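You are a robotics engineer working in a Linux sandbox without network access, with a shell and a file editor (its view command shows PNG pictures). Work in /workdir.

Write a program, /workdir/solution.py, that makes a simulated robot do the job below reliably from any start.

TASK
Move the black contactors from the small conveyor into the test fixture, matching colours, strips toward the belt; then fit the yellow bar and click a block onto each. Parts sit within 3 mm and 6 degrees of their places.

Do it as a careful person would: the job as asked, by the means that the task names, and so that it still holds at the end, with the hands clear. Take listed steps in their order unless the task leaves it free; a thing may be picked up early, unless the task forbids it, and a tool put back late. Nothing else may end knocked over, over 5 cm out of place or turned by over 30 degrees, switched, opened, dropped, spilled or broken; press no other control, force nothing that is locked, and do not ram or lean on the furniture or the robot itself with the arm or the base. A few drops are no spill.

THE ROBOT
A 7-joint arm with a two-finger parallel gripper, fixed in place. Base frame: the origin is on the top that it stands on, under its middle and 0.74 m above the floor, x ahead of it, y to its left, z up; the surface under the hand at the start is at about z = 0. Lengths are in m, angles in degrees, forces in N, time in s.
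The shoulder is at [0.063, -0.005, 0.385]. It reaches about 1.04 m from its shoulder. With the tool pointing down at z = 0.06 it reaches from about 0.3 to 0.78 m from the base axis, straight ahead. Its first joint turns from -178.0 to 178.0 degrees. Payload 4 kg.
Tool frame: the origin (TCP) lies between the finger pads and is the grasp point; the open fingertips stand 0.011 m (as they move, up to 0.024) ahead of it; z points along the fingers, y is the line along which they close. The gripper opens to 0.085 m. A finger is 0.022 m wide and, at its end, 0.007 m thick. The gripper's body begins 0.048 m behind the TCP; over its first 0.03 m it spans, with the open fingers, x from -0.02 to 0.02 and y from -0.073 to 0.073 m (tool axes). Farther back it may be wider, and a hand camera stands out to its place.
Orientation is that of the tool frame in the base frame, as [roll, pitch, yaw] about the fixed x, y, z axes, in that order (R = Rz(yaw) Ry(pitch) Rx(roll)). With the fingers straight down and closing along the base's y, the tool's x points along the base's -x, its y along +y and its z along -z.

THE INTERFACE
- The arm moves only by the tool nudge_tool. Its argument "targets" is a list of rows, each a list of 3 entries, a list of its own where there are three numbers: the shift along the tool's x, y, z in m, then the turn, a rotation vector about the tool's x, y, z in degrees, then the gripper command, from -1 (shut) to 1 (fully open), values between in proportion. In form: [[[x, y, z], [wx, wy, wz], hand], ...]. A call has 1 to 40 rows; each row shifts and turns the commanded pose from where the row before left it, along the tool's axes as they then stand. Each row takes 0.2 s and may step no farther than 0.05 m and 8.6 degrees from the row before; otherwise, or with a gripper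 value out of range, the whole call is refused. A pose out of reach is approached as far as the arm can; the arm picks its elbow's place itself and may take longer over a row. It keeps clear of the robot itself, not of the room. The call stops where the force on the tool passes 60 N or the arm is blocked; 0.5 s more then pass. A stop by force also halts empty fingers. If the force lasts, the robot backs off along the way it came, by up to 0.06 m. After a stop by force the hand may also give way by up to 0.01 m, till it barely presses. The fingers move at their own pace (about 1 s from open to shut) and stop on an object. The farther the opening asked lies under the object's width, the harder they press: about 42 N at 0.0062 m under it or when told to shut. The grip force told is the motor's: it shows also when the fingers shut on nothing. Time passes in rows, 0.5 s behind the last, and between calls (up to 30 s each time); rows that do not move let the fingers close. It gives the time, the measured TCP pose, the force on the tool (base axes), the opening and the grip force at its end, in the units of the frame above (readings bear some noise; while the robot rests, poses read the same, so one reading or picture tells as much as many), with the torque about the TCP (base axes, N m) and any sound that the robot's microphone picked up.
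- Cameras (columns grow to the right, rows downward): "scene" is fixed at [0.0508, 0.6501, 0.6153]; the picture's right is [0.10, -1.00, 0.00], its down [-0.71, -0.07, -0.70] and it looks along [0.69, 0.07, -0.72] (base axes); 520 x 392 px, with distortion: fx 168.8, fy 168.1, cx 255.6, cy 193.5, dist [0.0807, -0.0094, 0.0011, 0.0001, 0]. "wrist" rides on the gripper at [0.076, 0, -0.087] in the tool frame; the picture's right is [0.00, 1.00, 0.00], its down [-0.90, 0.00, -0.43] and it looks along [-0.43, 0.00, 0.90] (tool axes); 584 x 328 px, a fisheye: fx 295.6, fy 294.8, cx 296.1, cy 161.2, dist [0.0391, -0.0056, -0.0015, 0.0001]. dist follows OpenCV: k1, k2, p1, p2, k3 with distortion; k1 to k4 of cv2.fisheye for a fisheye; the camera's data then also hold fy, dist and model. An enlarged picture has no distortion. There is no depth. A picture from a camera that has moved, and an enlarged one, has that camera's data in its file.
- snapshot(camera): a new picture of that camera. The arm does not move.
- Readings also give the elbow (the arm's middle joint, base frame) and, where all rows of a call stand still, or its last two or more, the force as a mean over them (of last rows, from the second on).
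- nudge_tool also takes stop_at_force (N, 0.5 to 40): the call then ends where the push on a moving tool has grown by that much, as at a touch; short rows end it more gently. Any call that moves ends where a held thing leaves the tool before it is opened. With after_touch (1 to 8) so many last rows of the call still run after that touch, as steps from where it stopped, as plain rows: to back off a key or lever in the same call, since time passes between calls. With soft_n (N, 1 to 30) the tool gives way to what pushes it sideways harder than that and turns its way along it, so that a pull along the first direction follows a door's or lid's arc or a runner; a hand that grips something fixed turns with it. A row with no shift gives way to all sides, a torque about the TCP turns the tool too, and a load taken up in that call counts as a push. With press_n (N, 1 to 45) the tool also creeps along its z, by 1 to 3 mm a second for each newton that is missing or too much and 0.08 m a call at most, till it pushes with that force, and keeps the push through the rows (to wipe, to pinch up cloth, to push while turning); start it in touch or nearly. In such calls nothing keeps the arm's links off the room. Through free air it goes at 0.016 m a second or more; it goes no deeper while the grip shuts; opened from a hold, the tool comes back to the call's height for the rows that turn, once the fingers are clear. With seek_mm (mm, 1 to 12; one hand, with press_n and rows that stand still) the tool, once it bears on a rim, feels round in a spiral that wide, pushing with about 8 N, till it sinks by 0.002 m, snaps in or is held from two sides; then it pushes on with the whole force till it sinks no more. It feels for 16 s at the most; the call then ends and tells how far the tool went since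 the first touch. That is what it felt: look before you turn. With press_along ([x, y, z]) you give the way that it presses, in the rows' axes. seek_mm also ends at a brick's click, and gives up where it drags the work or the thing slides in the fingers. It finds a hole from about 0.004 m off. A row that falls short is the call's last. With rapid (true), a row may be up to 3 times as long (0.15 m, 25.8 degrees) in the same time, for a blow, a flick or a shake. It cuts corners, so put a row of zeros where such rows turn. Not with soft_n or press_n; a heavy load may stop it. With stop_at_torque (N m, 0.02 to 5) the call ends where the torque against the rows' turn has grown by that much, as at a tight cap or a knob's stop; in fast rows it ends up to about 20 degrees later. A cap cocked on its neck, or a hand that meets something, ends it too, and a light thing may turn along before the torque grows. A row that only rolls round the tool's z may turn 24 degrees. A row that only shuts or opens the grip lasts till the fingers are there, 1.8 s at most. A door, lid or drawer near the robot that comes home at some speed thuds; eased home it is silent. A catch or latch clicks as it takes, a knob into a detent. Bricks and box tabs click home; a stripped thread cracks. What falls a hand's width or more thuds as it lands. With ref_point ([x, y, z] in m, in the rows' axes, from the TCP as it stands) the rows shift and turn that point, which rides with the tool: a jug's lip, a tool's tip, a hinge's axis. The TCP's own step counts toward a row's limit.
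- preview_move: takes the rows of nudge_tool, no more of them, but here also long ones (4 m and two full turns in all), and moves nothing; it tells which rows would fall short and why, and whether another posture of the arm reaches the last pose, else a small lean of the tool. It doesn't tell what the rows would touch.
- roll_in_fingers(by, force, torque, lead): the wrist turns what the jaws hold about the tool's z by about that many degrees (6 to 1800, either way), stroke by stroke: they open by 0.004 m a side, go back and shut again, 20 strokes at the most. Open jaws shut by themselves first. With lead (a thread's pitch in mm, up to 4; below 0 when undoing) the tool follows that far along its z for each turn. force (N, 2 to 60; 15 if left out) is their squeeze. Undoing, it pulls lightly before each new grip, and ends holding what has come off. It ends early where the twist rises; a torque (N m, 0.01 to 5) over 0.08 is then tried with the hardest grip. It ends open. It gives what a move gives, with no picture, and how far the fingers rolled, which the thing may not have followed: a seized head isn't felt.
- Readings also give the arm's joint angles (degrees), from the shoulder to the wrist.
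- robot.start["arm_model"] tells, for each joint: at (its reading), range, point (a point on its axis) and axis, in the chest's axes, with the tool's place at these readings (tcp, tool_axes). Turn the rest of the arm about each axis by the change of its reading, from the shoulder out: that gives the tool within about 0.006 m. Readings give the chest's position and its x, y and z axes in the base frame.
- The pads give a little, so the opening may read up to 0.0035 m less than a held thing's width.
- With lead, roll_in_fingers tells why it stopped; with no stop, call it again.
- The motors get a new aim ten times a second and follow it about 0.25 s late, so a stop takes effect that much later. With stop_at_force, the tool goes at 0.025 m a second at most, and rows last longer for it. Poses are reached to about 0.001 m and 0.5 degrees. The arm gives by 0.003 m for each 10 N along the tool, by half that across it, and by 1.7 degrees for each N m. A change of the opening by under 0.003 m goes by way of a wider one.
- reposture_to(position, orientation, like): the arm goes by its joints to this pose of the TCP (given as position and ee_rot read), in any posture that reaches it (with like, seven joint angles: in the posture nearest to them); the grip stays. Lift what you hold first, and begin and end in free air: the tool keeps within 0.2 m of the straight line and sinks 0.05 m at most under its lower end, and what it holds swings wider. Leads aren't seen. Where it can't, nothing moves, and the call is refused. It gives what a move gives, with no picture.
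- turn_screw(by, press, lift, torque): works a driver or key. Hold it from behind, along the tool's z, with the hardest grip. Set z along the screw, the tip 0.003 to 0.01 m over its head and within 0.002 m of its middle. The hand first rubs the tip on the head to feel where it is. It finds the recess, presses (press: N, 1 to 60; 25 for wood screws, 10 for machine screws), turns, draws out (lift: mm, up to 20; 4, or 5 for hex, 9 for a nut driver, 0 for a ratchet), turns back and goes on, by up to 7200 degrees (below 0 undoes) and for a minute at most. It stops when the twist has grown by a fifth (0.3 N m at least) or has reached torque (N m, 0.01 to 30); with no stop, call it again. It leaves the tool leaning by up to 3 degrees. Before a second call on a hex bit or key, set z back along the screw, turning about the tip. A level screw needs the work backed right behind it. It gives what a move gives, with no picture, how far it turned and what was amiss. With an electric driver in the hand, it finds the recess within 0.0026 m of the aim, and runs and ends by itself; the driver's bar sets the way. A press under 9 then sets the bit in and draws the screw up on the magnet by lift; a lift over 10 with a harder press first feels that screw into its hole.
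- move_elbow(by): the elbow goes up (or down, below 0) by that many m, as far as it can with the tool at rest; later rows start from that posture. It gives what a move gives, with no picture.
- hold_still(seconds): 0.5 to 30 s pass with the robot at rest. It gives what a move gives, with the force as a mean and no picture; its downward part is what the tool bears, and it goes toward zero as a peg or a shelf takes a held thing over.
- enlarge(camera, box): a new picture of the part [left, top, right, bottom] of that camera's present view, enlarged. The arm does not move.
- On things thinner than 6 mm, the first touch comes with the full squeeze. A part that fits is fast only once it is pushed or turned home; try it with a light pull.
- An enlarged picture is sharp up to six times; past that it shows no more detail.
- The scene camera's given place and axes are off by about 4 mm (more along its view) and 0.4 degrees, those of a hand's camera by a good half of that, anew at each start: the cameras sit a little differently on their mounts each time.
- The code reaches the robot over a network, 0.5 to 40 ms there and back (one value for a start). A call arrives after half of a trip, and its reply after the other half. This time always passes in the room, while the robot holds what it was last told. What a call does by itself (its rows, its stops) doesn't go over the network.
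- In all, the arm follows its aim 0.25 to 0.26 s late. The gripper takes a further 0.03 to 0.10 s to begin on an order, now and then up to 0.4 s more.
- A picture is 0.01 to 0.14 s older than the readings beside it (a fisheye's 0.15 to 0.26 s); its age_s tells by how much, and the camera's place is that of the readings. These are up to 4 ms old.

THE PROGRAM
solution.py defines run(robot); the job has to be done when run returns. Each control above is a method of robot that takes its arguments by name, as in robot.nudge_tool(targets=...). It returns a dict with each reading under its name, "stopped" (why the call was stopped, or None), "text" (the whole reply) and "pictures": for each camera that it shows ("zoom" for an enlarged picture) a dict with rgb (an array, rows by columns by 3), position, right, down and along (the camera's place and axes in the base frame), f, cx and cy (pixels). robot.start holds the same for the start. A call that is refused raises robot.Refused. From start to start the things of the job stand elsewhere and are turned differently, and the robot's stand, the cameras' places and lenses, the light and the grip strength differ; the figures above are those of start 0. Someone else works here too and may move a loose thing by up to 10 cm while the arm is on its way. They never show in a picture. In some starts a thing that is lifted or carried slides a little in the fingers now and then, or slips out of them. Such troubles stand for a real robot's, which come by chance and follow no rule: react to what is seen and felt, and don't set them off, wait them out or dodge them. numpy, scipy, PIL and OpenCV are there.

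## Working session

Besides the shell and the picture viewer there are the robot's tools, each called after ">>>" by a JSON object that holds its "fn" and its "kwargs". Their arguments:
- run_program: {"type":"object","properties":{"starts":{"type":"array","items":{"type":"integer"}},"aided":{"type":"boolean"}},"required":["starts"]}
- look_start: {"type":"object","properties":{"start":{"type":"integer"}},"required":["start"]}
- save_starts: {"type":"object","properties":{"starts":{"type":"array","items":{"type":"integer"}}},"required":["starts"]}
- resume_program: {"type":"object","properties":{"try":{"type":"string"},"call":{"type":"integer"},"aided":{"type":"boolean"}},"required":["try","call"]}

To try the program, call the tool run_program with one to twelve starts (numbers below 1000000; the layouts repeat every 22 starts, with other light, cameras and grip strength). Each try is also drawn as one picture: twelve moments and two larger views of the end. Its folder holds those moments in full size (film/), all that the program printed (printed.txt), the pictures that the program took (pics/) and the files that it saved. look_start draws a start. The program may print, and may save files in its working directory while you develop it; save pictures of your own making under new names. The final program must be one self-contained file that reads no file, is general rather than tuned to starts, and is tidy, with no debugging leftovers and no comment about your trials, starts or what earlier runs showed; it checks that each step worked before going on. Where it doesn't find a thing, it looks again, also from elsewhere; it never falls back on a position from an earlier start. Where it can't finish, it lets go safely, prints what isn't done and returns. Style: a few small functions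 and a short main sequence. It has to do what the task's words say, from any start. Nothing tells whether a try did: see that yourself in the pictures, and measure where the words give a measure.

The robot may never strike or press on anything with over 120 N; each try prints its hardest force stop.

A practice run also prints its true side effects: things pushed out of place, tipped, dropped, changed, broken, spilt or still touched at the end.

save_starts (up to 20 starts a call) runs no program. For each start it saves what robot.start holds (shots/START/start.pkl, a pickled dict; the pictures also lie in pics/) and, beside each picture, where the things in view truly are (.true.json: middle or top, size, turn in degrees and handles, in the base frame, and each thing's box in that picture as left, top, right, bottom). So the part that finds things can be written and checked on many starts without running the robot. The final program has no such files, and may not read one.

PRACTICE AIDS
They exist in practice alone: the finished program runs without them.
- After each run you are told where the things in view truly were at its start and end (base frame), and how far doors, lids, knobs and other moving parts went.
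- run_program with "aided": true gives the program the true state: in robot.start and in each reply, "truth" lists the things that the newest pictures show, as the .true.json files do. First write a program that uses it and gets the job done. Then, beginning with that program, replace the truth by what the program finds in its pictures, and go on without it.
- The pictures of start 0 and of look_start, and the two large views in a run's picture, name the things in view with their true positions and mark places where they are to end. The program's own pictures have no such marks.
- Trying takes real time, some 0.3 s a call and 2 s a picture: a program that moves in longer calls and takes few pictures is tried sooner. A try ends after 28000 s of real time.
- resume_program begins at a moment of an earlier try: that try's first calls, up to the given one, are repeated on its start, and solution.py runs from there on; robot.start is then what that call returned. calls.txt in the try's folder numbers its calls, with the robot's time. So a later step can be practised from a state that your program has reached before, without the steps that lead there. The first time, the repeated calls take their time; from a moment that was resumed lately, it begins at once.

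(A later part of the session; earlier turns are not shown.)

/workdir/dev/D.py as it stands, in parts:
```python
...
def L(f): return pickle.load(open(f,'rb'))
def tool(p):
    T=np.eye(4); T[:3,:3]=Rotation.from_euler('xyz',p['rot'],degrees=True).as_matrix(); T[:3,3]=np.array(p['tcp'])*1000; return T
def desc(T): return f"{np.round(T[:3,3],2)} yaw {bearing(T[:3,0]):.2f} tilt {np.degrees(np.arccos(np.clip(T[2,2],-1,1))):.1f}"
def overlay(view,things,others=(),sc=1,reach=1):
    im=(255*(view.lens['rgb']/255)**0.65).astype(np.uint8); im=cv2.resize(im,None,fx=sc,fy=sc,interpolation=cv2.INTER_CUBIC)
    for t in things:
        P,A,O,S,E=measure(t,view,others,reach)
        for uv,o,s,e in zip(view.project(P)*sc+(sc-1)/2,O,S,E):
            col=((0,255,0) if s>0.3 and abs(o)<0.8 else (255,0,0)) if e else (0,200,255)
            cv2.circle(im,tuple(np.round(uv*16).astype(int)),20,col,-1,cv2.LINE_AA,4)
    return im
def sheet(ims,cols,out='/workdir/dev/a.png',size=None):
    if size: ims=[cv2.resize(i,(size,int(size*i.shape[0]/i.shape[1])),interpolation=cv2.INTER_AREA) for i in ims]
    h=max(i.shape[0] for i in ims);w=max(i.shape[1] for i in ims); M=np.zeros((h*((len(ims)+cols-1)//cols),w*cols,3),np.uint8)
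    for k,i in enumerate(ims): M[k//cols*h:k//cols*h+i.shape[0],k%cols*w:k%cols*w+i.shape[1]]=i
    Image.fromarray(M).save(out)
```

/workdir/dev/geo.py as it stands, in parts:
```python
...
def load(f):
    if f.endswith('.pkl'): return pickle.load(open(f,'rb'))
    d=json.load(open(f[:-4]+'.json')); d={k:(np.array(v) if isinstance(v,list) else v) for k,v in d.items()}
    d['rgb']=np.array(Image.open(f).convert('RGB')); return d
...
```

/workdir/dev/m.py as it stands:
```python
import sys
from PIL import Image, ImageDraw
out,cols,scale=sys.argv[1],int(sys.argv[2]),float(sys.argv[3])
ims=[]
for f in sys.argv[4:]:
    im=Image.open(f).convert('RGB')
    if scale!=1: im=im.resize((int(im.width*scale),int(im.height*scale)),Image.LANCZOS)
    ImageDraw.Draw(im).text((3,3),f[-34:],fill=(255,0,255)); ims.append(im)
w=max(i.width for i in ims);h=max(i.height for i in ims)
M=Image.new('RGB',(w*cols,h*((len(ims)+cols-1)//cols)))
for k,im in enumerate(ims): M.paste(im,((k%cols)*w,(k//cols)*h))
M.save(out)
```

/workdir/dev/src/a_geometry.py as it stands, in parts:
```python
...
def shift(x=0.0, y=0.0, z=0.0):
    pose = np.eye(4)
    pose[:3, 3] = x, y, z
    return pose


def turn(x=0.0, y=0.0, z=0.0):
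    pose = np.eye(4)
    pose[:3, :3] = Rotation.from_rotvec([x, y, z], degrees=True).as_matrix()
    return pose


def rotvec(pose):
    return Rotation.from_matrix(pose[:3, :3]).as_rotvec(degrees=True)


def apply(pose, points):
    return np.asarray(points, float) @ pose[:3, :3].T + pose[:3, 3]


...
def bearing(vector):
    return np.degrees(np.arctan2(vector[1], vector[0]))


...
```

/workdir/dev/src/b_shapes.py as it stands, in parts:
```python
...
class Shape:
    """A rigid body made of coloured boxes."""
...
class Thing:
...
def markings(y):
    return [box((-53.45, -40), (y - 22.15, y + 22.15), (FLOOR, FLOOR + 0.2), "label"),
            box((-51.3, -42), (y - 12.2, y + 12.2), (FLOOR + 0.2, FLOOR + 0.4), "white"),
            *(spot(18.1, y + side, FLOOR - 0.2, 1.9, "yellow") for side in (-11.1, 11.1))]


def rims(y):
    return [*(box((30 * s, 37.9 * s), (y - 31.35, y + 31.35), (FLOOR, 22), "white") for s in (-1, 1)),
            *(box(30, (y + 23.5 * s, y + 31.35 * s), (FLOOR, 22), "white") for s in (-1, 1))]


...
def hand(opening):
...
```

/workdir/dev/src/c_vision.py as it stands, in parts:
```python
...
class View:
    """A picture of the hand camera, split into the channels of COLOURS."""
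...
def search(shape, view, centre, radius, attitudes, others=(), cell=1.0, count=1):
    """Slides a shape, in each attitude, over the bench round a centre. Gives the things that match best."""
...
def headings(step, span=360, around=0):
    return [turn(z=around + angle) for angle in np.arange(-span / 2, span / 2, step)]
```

```bash
cd /workdir; cat solution.py; ls runs; ls runs/009_start0; python3 - <<'E'
import pickle,json
s=pickle.load(open('shots/0/start.pkl','rb'))
for k,v in s.items():
    if k!='pictures': print(k, str(v)[:1800])
print({k:(v if k!='rgb' else v.shape) for k,v in s['pictures']['wrist'].items()})
import glob
for f in glob.glob('shots/0/pics/*.true.json'):
    print(f); 
    t=json.load(open(f))
    for x in (t if isinstance(t,list) else t.get('things',t)): print(x)
E
```

```text
import numpy as np, pickle, time, cv2
from scipy.spatial.transform import Rotation as Rot
from PIL import Image
np.set_printoptions(precision=4,suppress=True)
class Arm:
    def __init__(s, robot):
        s.r=robot; s.last=robot.start; s.grip=1.0
        s.p,s.R=s.meas()
    def meas(s):
        return np.array(s.last['position'],float), Rot.from_euler('xyz',s.last['ee_rot'],degrees=True).as_matrix()
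    def err(s):
        p,R=s.meas(); return np.round((p-s.p)*1000,1), np.round(Rot.from_matrix(R@s.R.T).as_rotvec(degrees=True),2)
    def go(s,p,R=None,grip=None,step=0.045,still=0,**kw):
        p0,R0=s.p,s.R; p=np.array(p,float); R=R0 if R is None else R
        if grip is not None: s.grip=grip
        rv=Rot.from_matrix(R0.T@R).as_rotvec()
        n=int(max(1,np.ceil(np.linalg.norm(p-p0)/step),np.ceil(np.degrees(np.linalg.norm(rv))/8.0)))
        rows=[];Rc=R0
        for i in range(n):
            rows.append([(Rc.T@(p-p0)/n).tolist(),np.degrees(rv/n).tolist(),s.grip]); Rc=Rc@Rot.from_rotvec(rv/n).as_matrix()
        rows+= [[[0,0,0],[0,0,0],s.grip]]*still
        for k in range(0,len(rows),40):
            s.last=s.r.nudge_tool(targets=rows[k:k+40],**kw)
        s.p,s.R=p,R
        return s.last
def down(yaw,pitch=0):
    return Rot.from_euler('z',yaw,degrees=True).as_matrix()@np.diag([-1.,1,-1])@Rot.from_euler('y',pitch,degrees=True).as_matrix()
def save(name,pic):
    Image.fromarray(pic['rgb']).save(name+'.png'); pickle.dump(pic,open(name+'.pkl','wb'))
def proj(pic,P):
    M=np.array([pic['right'],pic['down'],pic['along']]); q=(np.asarray(P,float)-pic['position'])@M.T
    if pic.get('model')=='fisheye':
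        r=np.hypot(q[...,0],q[...,1])+1e-12; t=np.arctan2(r,q[...,2]); k=pic['dist']
        s=t*(1+k[0]*t**2+k[1]*t**4+k[2]*t**6+k[3]*t**8)/r
    else: s=1/q[...,2]
    return np.stack([pic['f']*q[...,0]*s+pic['cx'],pic.get('fy',pic['f'])*q[...,1]*s+pic['cy']],-1)
def campic(a):
    p,R=a.meas(); w=dict(a.r.start['pictures']['wrist'])
    w['position']=p+R@[0.076,0,-0.087]; w['right']=R@[0,1,0]; w['down']=R@[-.9031,0,-.4294]; w['along']=R@[-.4294,0,.9031]; return w
def zoom(a,P,half,name):
    u,v=proj(campic(a),P)
    box=[int(max(0,u-half)),int(max(0,v-half)),int(min(584,u+half)),int(min(328,v+half))]
    r=a.r.enlarge(camera='wrist',box=box); z=r['pictures']['zoom']; z['tcp']=a.last['position']; z['rot']=a.last['ee_rot']; z['truth']=r.get('truth'); save(name,z)
def view(a,P,yaw,h,half,name,back=0.0):
    R=down(yaw); d=np.array([np.cos(np.radians(yaw)),np.sin(np.radians(yaw)),0])
    a.go(np.array([P[0],P[1],h])-back*d,R); a.last=a.r.hold_still(seconds=0.8); zoom(a,P,half,name)
def sz(a,P,half,name):
    s=a.r.start['pictures']['scene']; M=np.array([s['right'],s['down'],s['along']]); q=M@(np.array(P)-s['position']); r2=(q[0]**2+q[1]**2)/q[2]**2
    k=1+s['dist'][0]*r2+s['dist'][1]*r2*r2; u,v=s['f']*q[0]/q[2]*k+s['cx'],s['fy']*q[1]/q[2]*k+s['cy']
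    z=a.r.enlarge(camera='scene',box=[int(u-half*1.3),int(v-half),int(u+half*1.3),int(v+half)])['pictures']['zoom']; z['tcp']=a.last['position']; z['rot']=a.last['ee_rot']; z['gap']=a.last['finger_gap']; save(name,z)
def run(robot):
    a=Arm(robot)
    from scipy.spatial.transform import Rotation as Rot
    c=a.r.start['pictures']['scene']['position']; T=np.array([0.33,0.45,0.36])
    for n,(yaw,gr) in enumerate([(-35,1),(-125,1),(-35,-0.15)]):
        R=Rot.from_rotvec(np.radians(-25)*np.array([0.574,0.819,0])*-1).as_matrix()@down(yaw)
        a.go(T,R,grip=gr); a.last=robot.hold_still(seconds=1); sz(a,T-R[:,2]*0.07,62,f'hand{n}')
    a.grip=1
    for n,(p,yaw) in enumerate([([0.33,0.3,0.25],-90),([0.36,0.3,0.2],0),([0.36,0.6,0.25],0),([0.26,0.2,0.25],-150),([0.36,0.28,0.2],-270),([0.3,0.6,0.25],-270)]):
        a.go(a.p,down(-135 if n==4 else yaw)); a.go(p,down(yaw)); a.last=robot.hold_still(seconds=1); w=robot.snapshot(camera='wrist')['pictures']['wrist']; w['tcp']=a.last['position']; w['rot']=a.last['ee_rot']; w['gap']=a.last['finger_gap']; save(f'st{n}',w)
002_start1
003_start0
004_start0
005_start0
006_start0
007_start0
008_start0
008_start3
009_start0
calls.txt
film
film.png
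hand0.pkl
hand0.png
hand1.pkl
hand1.png
hand2.pkl
hand2.png
pics
printed.txt
solution.py
st0.pkl
st0.png
st1.pkl
st1.png
st2.pkl
st2.png
st3.pkl
st3.png
st4.pkl
st4.png
st5.pkl
st5.png
stopped None
text time: 0.0
position: [0.3791, 0.2806, 0.3307]
ee_rot: [-180.0, 0.0, -180.0]
wrist_force: [-0.1, -0.4, 0.8]
ft_torque: [-0.01, 0.01, 0.02]
finger_gap: 0.0853
gripper_force: 0.1
joint angles: [32.3, 20.6, -12.1, 96.2, 4.7, 63.7, 134.2]
elbow: [0.1883, 0.0723, 0.7796]
chest position: [-0.0, 0.0001, 0.385]
chest axes: [[1.0, 0.0004, 0.0], [-0.0004, 1.0, 0.0], [0.0, 0.0, 1.0]]
time 0.0
position [0.3791, 0.2806, 0.3307]
ee_rot [-180.0, 0.0, -180.0]
wrist_force [-0.1, -0.4, 0.8]
ft_torque [-0.01, 0.01, 0.02]
finger_gap 0.0853
gripper_force 0.1
joint angles [32.3, 20.6, -12.1, 96.2, 4.7, 63.7, 134.2]
elbow [0.1883, 0.0723, 0.7796]
chest position [-0.0, 0.0001, 0.385]
chest axes [[1.0, 0.0004, 0.0], [-0.0004, 1.0, 0.0], [0.0, 0.0, 1.0]]
arm_model {'at': [32.29, 20.63, -12.14, 96.19, 4.74, 63.69, 134.25], 'range': [[-175.0, 175.0], [-126.0, 126.0], [-175.0, 175.0], [2.0, 145.0], [-175.0, 175.0], [-117.0, 117.0], [-175.0, 175.0]], 'point': [[0.06, 0.0, -0.1283], [0.0629, -0.0045, 0.0], [0.1289, 0.0297, 0.1969], [0.1872, 0.0738, 0.3943], [0.3131, 0.2123, 0.3024], [0.3792, 0.2805, 0.2554], [0.3791, 0.2806, 0.088]], 'axis': [[0.0, 0.0, 1.0], [-0.5342, 0.8454, 0.0], [-0.2978, -0.1882, -0.9359], [-0.6886, 0.7213, 0.0741], [-0.6252, -0.6424, 0.4433], [-0.7166, 0.6975, 0.0], [0.0, 0.0001, 1.0]], 'slides': [False, False, False, False, False, False, False], 'tcp': [0.3791, 0.2806, -0.0541], 'tool_axes': [[-1.0, -0.0004, 0.0], [-0.0004, 1.0, -0.0001], [0.0, -0.0001, -1.0]]}
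{'position': array([0.3031, 0.2803, 0.4182]), 'right': array([-4.e-04,  1.e+00, -2.e-04]), 'down': array([9.031e-01, 4.000e-04, 4.294e-01]), 'along': array([ 0.4294,  0.    , -0.9031]), 'f': 295.6, 'cx': 296.1, 'cy': 161.2, 'fy': 294.8, 'dist': array([ 0.0391, -0.0056, -0.0015,  0.0001]), 'model': 'fisheye', 'age_s': 0.259, 'rgb': (328, 584, 3)}
shots/0/pics/000_wrist.true.json
{'name': 'low volt contactor', 'centre': [0.42, 0.341, 0.091], 'size': [0.045, 0.058, 0.062], 'yaw': -89.0, 'tilt': 0, 'foot_top_z': [0.06, 0.122], 'box': [325, 99, 371, 159]}
{'name': 'mini contactor', 'centre': [0.42, 0.423, 0.091], 'size': [0.045, 0.058, 0.062], 'yaw': -91.0, 'tilt': 0, 'foot_top_z': [0.06, 0.122], 'box': [384, 100, 440, 158]}
{'name': 'low volt contactor', 'centre': [0.421, 0.496, 0.091], 'size': [0.045, 0.058, 0.062], 'yaw': 96.0, 'tilt': 0, 'foot_top_z': [0.06, 0.122], 'box': [435, 103, 489, 159]}
{'name': 'mini contactor', 'centre': [0.424, 0.567, 0.091], 'size': [0.045, 0.058, 0.062], 'yaw': -89.0, 'tilt': 0, 'foot_top_z': [0.06, 0.122], 'box': [479, 109, 529, 161]}
{'name': 'mini contactor', 'centre': [0.419, 0.705, 0.091], 'size': [0.045, 0.058, 0.062], 'yaw': 87.0, 'tilt': 0, 'foot_top_z': [0.06, 0.122], 'box': [539, 112, 588, 158]}
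{'name': 'clamping bar', 'centre': [0.147, 0.511, 0.013], 'size': [0.402, 0.02, 0.026], 'yaw': -86.0, 'tilt': 0, 'foot_top_z': [0.0, 0.026], 'box': [317, -100, 568, -12]}
{'name': 'auxiliary block', 'centre': [0.213, 0.33, 0.012], 'size': [0.036, 0.028, 0.024], 'yaw': -56.0, 'tilt': 0, 'foot_top_z': [0.0, 0.024], 'box': [316, -58, 355, -21]}
{'name': 'auxiliary block', 'centre': [0.219, 0.249, 0.012], 'size': [0.036, 0.028, 0.024], 'yaw': -83.0, 'tilt': 0, 'foot_top_z': [0.0, 0.024], 'box': [254, -50, 287, -22]}
{'name': 'auxiliary block', 'centre': [0.36, 0.262, 0.012], 'size': [0.036, 0.028, 0.024], 'yaw': 9.0, 'tilt': 0, 'foot_top_z': [0.0, 0.024], 'box': [268, 54, 294, 85]}
{'name': 'auxiliary block', 'centre': [0.303, 0.181, 0.012], 'size': [0.036, 0.028, 0.024], 'yaw': -93.0, 'tilt': 0, 'foot_top_z': [0.0, 0.024], 'box': [205, 16, 237, 41]}
{'name': 'auxiliary block', 'centre': [0.286, 0.255, 0.012], 'size': [0.036, 0.028, 0.024], 'yaw': -67.0, 'tilt': 0, 'foot_top_z': [0.0, 0.024], 'box': [258, -2, 292, 29]}
{'name': 'leaflet', 'centre': [0.587, 0.531, 0.243], 'size': [0.42, 0.193, 0.265], 'yaw': -92.0, 'tilt': 0, 'foot_top_z': [0.11, 0.375], 'box': [312, 176, 644, 468]}
shots/0/pics/000_scene.true.json
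{'name': 'low volt contactor', 'centre': [0.42, 0.341, 0.091], 'size': [0.045, 0.058, 0.062], 'yaw': -89.0, 'tilt': 0, 'foot_top_z': [0.06, 0.122], 'box': [341, 217, 365, 240]}
{'name': 'mini contactor', 'centre': [0.42, 0.423, 0.091], 'size': [0.045, 0.058, 0.062], 'yaw': -91.0, 'tilt': 0, 'foot_top_z': [0.06, 0.122], 'box': [318, 216, 339, 238]}
{'name': 'low volt contactor', 'centre': [0.421, 0.496, 0.091], 'size': [0.045, 0.058, 0.062], 'yaw': 96.0, 'tilt': 0, 'foot_top_z': [0.06, 0.122], 'box': [298, 215, 316, 235]}
{'name': 'mini contactor', 'centre': [0.424, 0.567, 0.091], 'size': [0.045, 0.058, 0.062], 'yaw': -89.0, 'tilt': 0, 'foot_top_z': [0.06, 0.122], 'box': [281, 212, 295, 233]}
{'name': 'mini contactor', 'centre': [0.419, 0.705, 0.091], 'size': [0.045, 0.058, 0.062], 'yaw': 87.0, 'tilt': 0, 'foot_top_z': [0.06, 0.122], 'box': [243, 211, 258, 231]}
{'name': 'clamping bar', 'centre': [0.147, 0.511, 0.013], 'size': [0.402, 0.02, 0.026], 'yaw': -86.0, 'tilt': 0, 'foot_top_z': [0.0, 0.026], 'box': [237, 315, 387, 334]}
{'name': 'auxiliary block', 'centre': [0.213, 0.33, 0.012], 'size': [0.036, 0.028, 0.024], 'yaw': -56.0, 'tilt': 0, 'foot_top_z': [0.0, 0.024], 'box': [359, 294, 380, 314]}
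{'name': 'auxiliary block', 'centre': [0.219, 0.249, 0.012], 'size': [0.036, 0.028, 0.024], 'yaw': -83.0, 'tilt': 0, 'foot_top_z': [0.0, 0.024], 'box': [387, 298, 412, 314]}
{'name': 'auxiliary block', 'centre': [0.36, 0.262, 0.012], 'size': [0.036, 0.028, 0.024], 'yaw': 9.0, 'tilt': 0, 'foot_top_z': [0.0, 0.024], 'box': [365, 250, 382, 263]}
{'name': 'auxiliary block', 'centre': [0.303, 0.181, 0.012], 'size': [0.036, 0.028, 0.024], 'yaw': -93.0, 'tilt': 0, 'foot_top_z': [0.0, 0.024], 'box': [398, 270, 420, 285]}
{'name': 'auxiliary block', 'centre': [0.286, 0.255, 0.012], 'size': [0.036, 0.028, 0.024], 'yaw': -67.0, 'tilt': 0, 'foot_top_z': [0.0, 0.024], 'box': [376, 272, 397, 288]}
{'name': 'leaflet', 'centre': [0.587, 0.531, 0.243], 'size': [0.42, 0.193, 0.265], 'yaw': -92.0, 'tilt': 0, 'foot_top_z': [0.11, 0.375], 'box': [243, 114, 378, 210]}
```

View /workdir/start0/pics/000_scene.png

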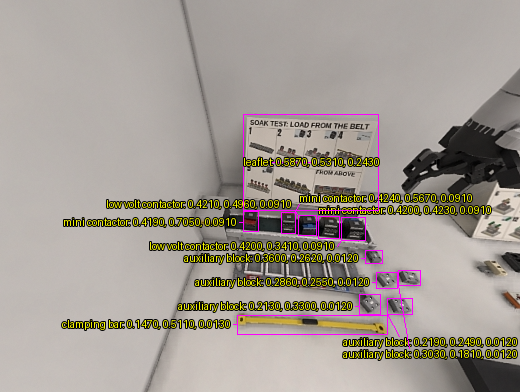

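```bash
cd /workdir; python3 dev/m.py dev/a.png 3 1 runs/009_start0/st{0,1,2,3,4,5}.png; cat > dev/t9.py <<'E'
from D import *
for n in range(20):
    s=L(f'shots/{n}/start.pkl'); T={}
    for f in glob.glob(f'shots/{n}/pics/*.true.json'):
        t=json.load(open(f))
        for x in (t if isinstance(t,list) else t.get('things',t)): T[(x['name'],tuple(x['centre']))]=x
    print(n,s['position'],s['ee_rot'],np.round(s['joint angles']), 'n',len(T), [ (x['centre'][:2],x['yaw']) for x in T.values() if x['name']=='clamping bar'])
E
python3 dev/t9.py
```

```text
0 [0.3791, 0.2806, 0.3307] [-180.0, 0.0, -180.0] [ 32.  21. -12.  96.   5.  64. 134.] n 12 [([0.147, 0.511], -86.0)]
1 [0.3315, -0.2793, 0.3215] [-180.0, 0.0, -180.0] [ -43.   16.    4.  104.   -1.   60. -133.] n 16 [([0.552, 0.292], -138.0)]
2 [0.3568, 0.2594, 0.3152] [180.0, 0.0, -180.0] [ 31.  18. -12. 103.   4.  59. 134.] n 11 [([0.499, 0.236], -135.0)]
3 [0.2484, 0.3413, 0.349] [-180.0, 0.0, -180.0] [ 57.  15.  -4. 101.   1.  65. 118.] n 12 [([0.153, 0.594], -89.0)]
4 [-0.0126, 0.4597, 0.3267] [-180.0, 0.0, -180.0] [95. 25. -6. 89.  3. 66. 79.] n 11 [([0.188, 0.621], -90.0)]
5 [0.1181, 0.4767, 0.3059] [180.0, 0.0, -180.0] [79. 28. -6. 88.  3. 64. 94.] n 11 [([0.149, 0.537], -85.0)]
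6 [0.5296, -0.0804, 0.2974] [-180.0, 0.0, -180.0] [  23.   36.   54.   91.  -30.   69. -143.] n 12 [([0.48, 0.25], -144.0)]
7 [0.4516, 0.086, 0.3777] [180.0, 0.0, -180.0] [-23.  21. -48.  94.  16.  72. 152.] n 13 [([0.169, 0.577], -92.0)]
8 [0.4976, 0.2914, 0.2894] [180.0, 0.0, 180.0] [ 26.  36. -13.  80.   8.  66. 140.] n 12 [([0.521, 0.293], -143.0)]
9 [0.2946, 0.4152, 0.2998] [-180.0, 0.0, -179.9] [ 55.  29.  -8.  89.   5.  62. 116.] n 12 [([0.138, 0.532], -84.0)]
10 [0.5424, -0.0516, 0.3475] [180.0, 0.0, 180.0] [  22.   31.   47.   84.  -23.   75. -153.] n 12 [([0.553, 0.289], -130.0)]
11 [0.0434, 0.4504, 0.2995] [180.0, 0.0, -180.0] [87. 25. -8. 95.  4. 60. 85.] n 11 [([0.153, 0.521], -97.0)]
12 [0.2328, 0.3964, 0.377] [-180.0, 0.0, 180.0] [ 64.  19.  -3.  90.   1.  72. 113.] n 12 [([0.141, 0.568], -105.0)]
13 [0.4086, 0.1413, 0.3644] [-180.0, 0.1, -180.0] [-15.  18. -48. 100.  14.  68. 143.] n 13 [([0.16, 0.587], -92.0)]
14 [0.3845, -0.2605, 0.3043] [-180.0, 0.0, 180.0] [ -28.   21.   14.  101.   -6.   59. -135.] n 12 [([0.548, -0.161], 175.0)]
15 [0.5595, -0.0199, 0.3152] [-180.0, 0.0, 180.0] [-37.  48. -69.  82.  45.  81. 147.] n 12 [([0.487, 0.276], -127.0)]
16 [0.2707, 0.3716, 0.3436] [180.0, 0.0, 180.0] [ 57.  20.  -4.  94.   2.  66. 118.] n 12 [([0.15, 0.568], -92.0)]
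17 [0.5418, 0.0619, 0.3136] [180.0, 0.0, 180.0] [-26.  42. -61.  85.  37.  75. 142.] n 14 [([0.158, 0.549], -105.0)]
18 [0.5006, 0.2116, 0.3319] [180.0, 0.0, 180.0] [  6.  32. -33.  83.  18.  70. 140.] n 12 [([0.496, 0.248], -136.0)]
19 [0.4068, 0.1392, 0.314] [-180.0, 0.0, -180.0] [-14.  21. -47. 106.  18.  60. 140.] n 12 [([0.468, 0.273], -124.0)]
```

View /workdir/dev/a.png

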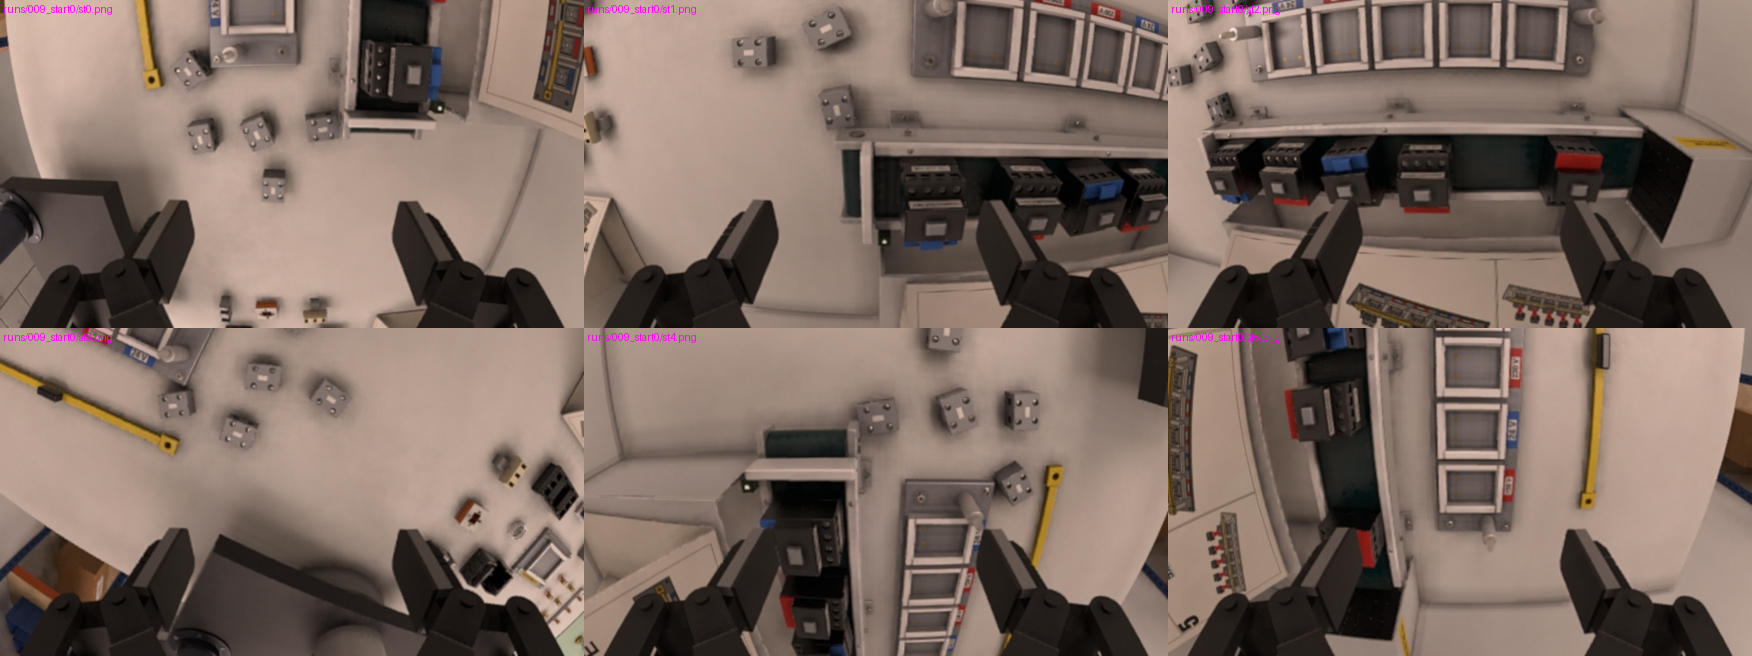

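```bash
cd /workdir; cat > dev/t9.py <<'E'
from D import *
for n in ('f1_0','c1_90','h_180'):
    p=L(f'runs/006_start0/{n}.pkl'); v=View(p); T=inv(tool(p))@v.reported; print(T[:3,3],rotvec(T),p['f'],p['cx'],p['cy'],p.get('fy'))
B=[];H=[]
for n in range(20):
    T={}
    for f in glob.glob(f'shots/{n}/pics/*.true.json'):
        t=json.load(open(f))
        for x in (t if isinstance(t,list) else t.get('things',t)): T[(x['name'],tuple(x['centre']))]=x
    c=[x for x in T.values() if 'contactor' in x['name']]
    az=np.mean([bearing(x['centre']) for x in c]); h=round((az-50)/45)*45
    F=inv(turn(z=h)@shift(289.4,537.7))
    b=[apply(F,np.array(x['centre'])*1000)[:2].round() for x in T.values() if x['name']=='auxiliary block']; B+=b
    bar=[apply(F,np.array(x['centre'])*1000)[:2].round() for x in T.values() if x['name']=='clamping bar']
    o=[(x['name'],apply(F,np.array(x['centre'])*1000).round().tolist()) for x in T.values() if x['name'] not in('auxiliary block','clamping bar') and 'contactor' not in x['name']]
    print(n,h,[tuple(int(v) for v in x) for x in b],bar[0],o[:3])
B=np.array(B);print(B.min(0),B.max(0))
E
python3 dev/t9.py
```

```text
[ 76.1  -0.5 -87.8] [-19.94 -19.97  88.39] 941.1 292.0 413.3 None
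[ 75.05  -0.44 -87.87] [-19.95 -20.02  88.43] 1399.5 292.4 253.1 None
[ 75.35   0.35 -87.77] [-19.98 -20.    88.37] 1688.9 322.0 275.2 None
0 0 [(-76, -208), (-70, -289), (71, -276), (14, -357), (-3, -283)] [-142.  -27.] [('leaflet', [298.0, -7.0, 243.0])]
1 -45 [(-120, -207), (-204, -263), (-44, -246), (42, -256), (153, -311)] [-106.   59.] [('contact carrier', [75.0, -620.0, 17.0]), ('copper coil', [-9.0, -620.0, 12.0]), ('upper housing', [106.0, -735.0, 18.0])]
2 -45 [(-156, -202), (-158, -352), (16, -275), (-50, -256), (32, -372)] [-103.  -18.] []
3 0 [(-147, -208), (-122, -321), (53, -257), (124, -314), (-49, -271)] [-136.   56.] [('leaflet', [297.0, -15.0, 243.0])]
4 0 [(-116, -187), (-82, -307), (-13, -270), (-63, -375), (186, -316)] [-101.   83.] []
5 0 [(-104, -253), (-78, -314), (2, -262), (75, -276), (157, -342)] [-140.   -1.] []
6 -45 [(-86, -267), (-89, -342), (27, -256), (-137, -331), (88, -340)] [-127.  -22.] [('leaflet', [297.0, -15.0, 243.0])]
7 0 [(-128, -211), (-188, -227), (-69, -286), (-64, -347), (98, -316)] [-120.   39.] [('contact carrier', [76.0, -620.0, 17.0]), ('copper coil', [-9.0, -620.0, 12.0])]
8 -45 [(-212, -215), (-180, -311), (-98, -287), (-22, -337), (126, -304)] [-128.   38.] [('leaflet', [297.0, -15.0, 243.0])]
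9 0 [(-132, -259), (-57, -380), (-48, -272), (48, -246), (66, -312)] [-151.   -6.] [('leaflet', [293.0, -17.0, 243.0])]
10 -45 [(-190, -257), (-124, -282), (-114, -198), (-70, -261), (-8, -352)] [-103.   58.] [('leaflet', [296.0, -12.0, 243.0])]
11 0 [(-213, -165), (-61, -316), (-131, -258), (-10, -360), (87, -303)] [-136.  -17.] []
12 0 [(-155, -227), (-118, -290), (-87, -231), (70, -266), (12, -250)] [-148.   30.] [('leaflet', [296.0, -15.0, 243.0])]
13 0 [(-126, -257), (-143, -336), (-96, -189), (-5, -272), (113, -296)] [-129.   49.] [('contact carrier', [76.0, -620.0, 17.0]), ('copper coil', [-9.0, -620.0, 12.0])]
14 -90 [(-199, -161), (-158, -229), (-29, -278), (-84, -262), (54, -243)] [-128.   10.] [('leaflet', [298.0, -20.0, 243.0])]
15 -45 [(-145, -286), (-190, -287), (-77, -247), (-9, -275), (167, -321)] [-140.    2.] [('leaflet', [297.0, -15.0, 243.0])]
16 0 [(-171, -249), (-72, -377), (-101, -290), (-27, -269), (85, -310)] [-139.   30.] [('leaflet', [296.0, -15.0, 243.0])]
17 0 [(-76, -248), (-161, -323), (65, -258), (-81, -318), (17, -362)] [-131.   11.] [('contact carrier', [76.0, -620.0, 17.0]), ('upper housing', [106.0, -735.0, 18.0]), ('copper coil', [-9.0, -620.0, 12.0])]
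18 -45 [(-159, -279), (-84, -370), (38, -246), (-147, -343), (37, -318)] [-114.  -12.] [('leaflet', [297.0, -15.0, 243.0])]
19 -45 [(-110, -265), (-200, -252), (51, -259), (-13, -326), (80, -339)] [-152.  -14.] [('leaflet', [296.0, -14.0, 243.0])]
[-213. -380.] [ 186. -161.]
```

```bash
cd /workdir; cat > dev/t10.py <<'E'
from D import *
ROW = Shape(*(part for y in POCKETS for part in markings(y)[:2]+rims(y)))
ims=[]
for n in range(20):
    s=L(f'shots/{n}/start.pkl'); v=View(s['pictures']['wrist']); T=tool({'tcp':s['position'],'rot':s['ee_rot']})
    t=json.load(open(f'shots/{n}/pics/000_wrist.true.json')); t=t if isinstance(t,list) else t['things']
    t0=time.time(); o=[Thing(hand(85),T)]
    c=T[:3,3]+[120,0,0]
    th=search(ROW,v,c,330,headings(3),(),cell=3)[0]; t1=time.time(); q=fit(th,[(v,o)])
    print(n,desc(th.pose),round(q,2),round(t1-t0,1),round(time.time()-t1,1)); ims.append(overlay(v,[th],o))
sheet(ims,4,size=480)
E
python3 dev/t10.py
```

```text
0 [285.86 537.71   0.  ] yaw 179.75 tilt 0.0 0.45 8.1 0.4
1 [437.28  26.49   0.  ] yaw -44.82 tilt 0.0 0.23 7.3 0.4
2 [586.98 174.51   0.  ] yaw -44.75 tilt 0.0 0.55 7.8 0.4
3 [291.88 534.3    0.  ] yaw 179.69 tilt 0.0 0.44 7.5 0.4
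4 [290.41 536.87  -0.  ] yaw 0.24 tilt 0.0 0.59 9.4 0.5
5 [291.68 536.33  -0.  ] yaw 0.22 tilt 0.0 0.64 8.9 0.4
6 [583.45 177.06   0.  ] yaw -44.96 tilt 0.0 0.52 9.2 0.5
7 [288.39 395.05  -0.  ] yaw -0.08 tilt 0.0 0.56 8.4 0.3
8 [585.45 171.55   0.  ] yaw -45.03 tilt 0.0 0.32 7.4 0.4
9 [287.59 537.42   0.  ] yaw 0.22 tilt 0.0 0.49 7.6 0.4
10 [586.1  172.74  -0.  ] yaw -45.46 tilt 0.0 0.49 7.9 0.4
11 [296.54 537.25   0.  ] yaw 179.78 tilt 0.0 0.54 7.7 0.3
12 [290.91 538.29   0.  ] yaw 0.03 tilt 0.0 0.5 8.7 0.6
13 [284.97 468.24   0.  ] yaw -179.92 tilt 0.0 0.39 8.6 0.4
14 [ 540.1  -291.95   -0.  ] yaw -90.08 tilt 0.0 0.48 7.4 0.4
15 [581.63 173.21  -0.  ] yaw -44.95 tilt 0.0 0.5 7.6 0.4
16 [289.13 532.48  -0.  ] yaw 0.24 tilt 0.0 0.67 7.5 0.4
17 [ 355.41 -198.48   -0.  ] yaw -86.18 tilt 0.0 0.04 7.3 0.3
18 [586.12 175.67   0.  ] yaw -45.07 tilt 0.0 0.57 7.2 0.4
19 [584.15 174.17  -0.  ] yaw -44.95 tilt 0.0 0.54 7.4 0.4
```

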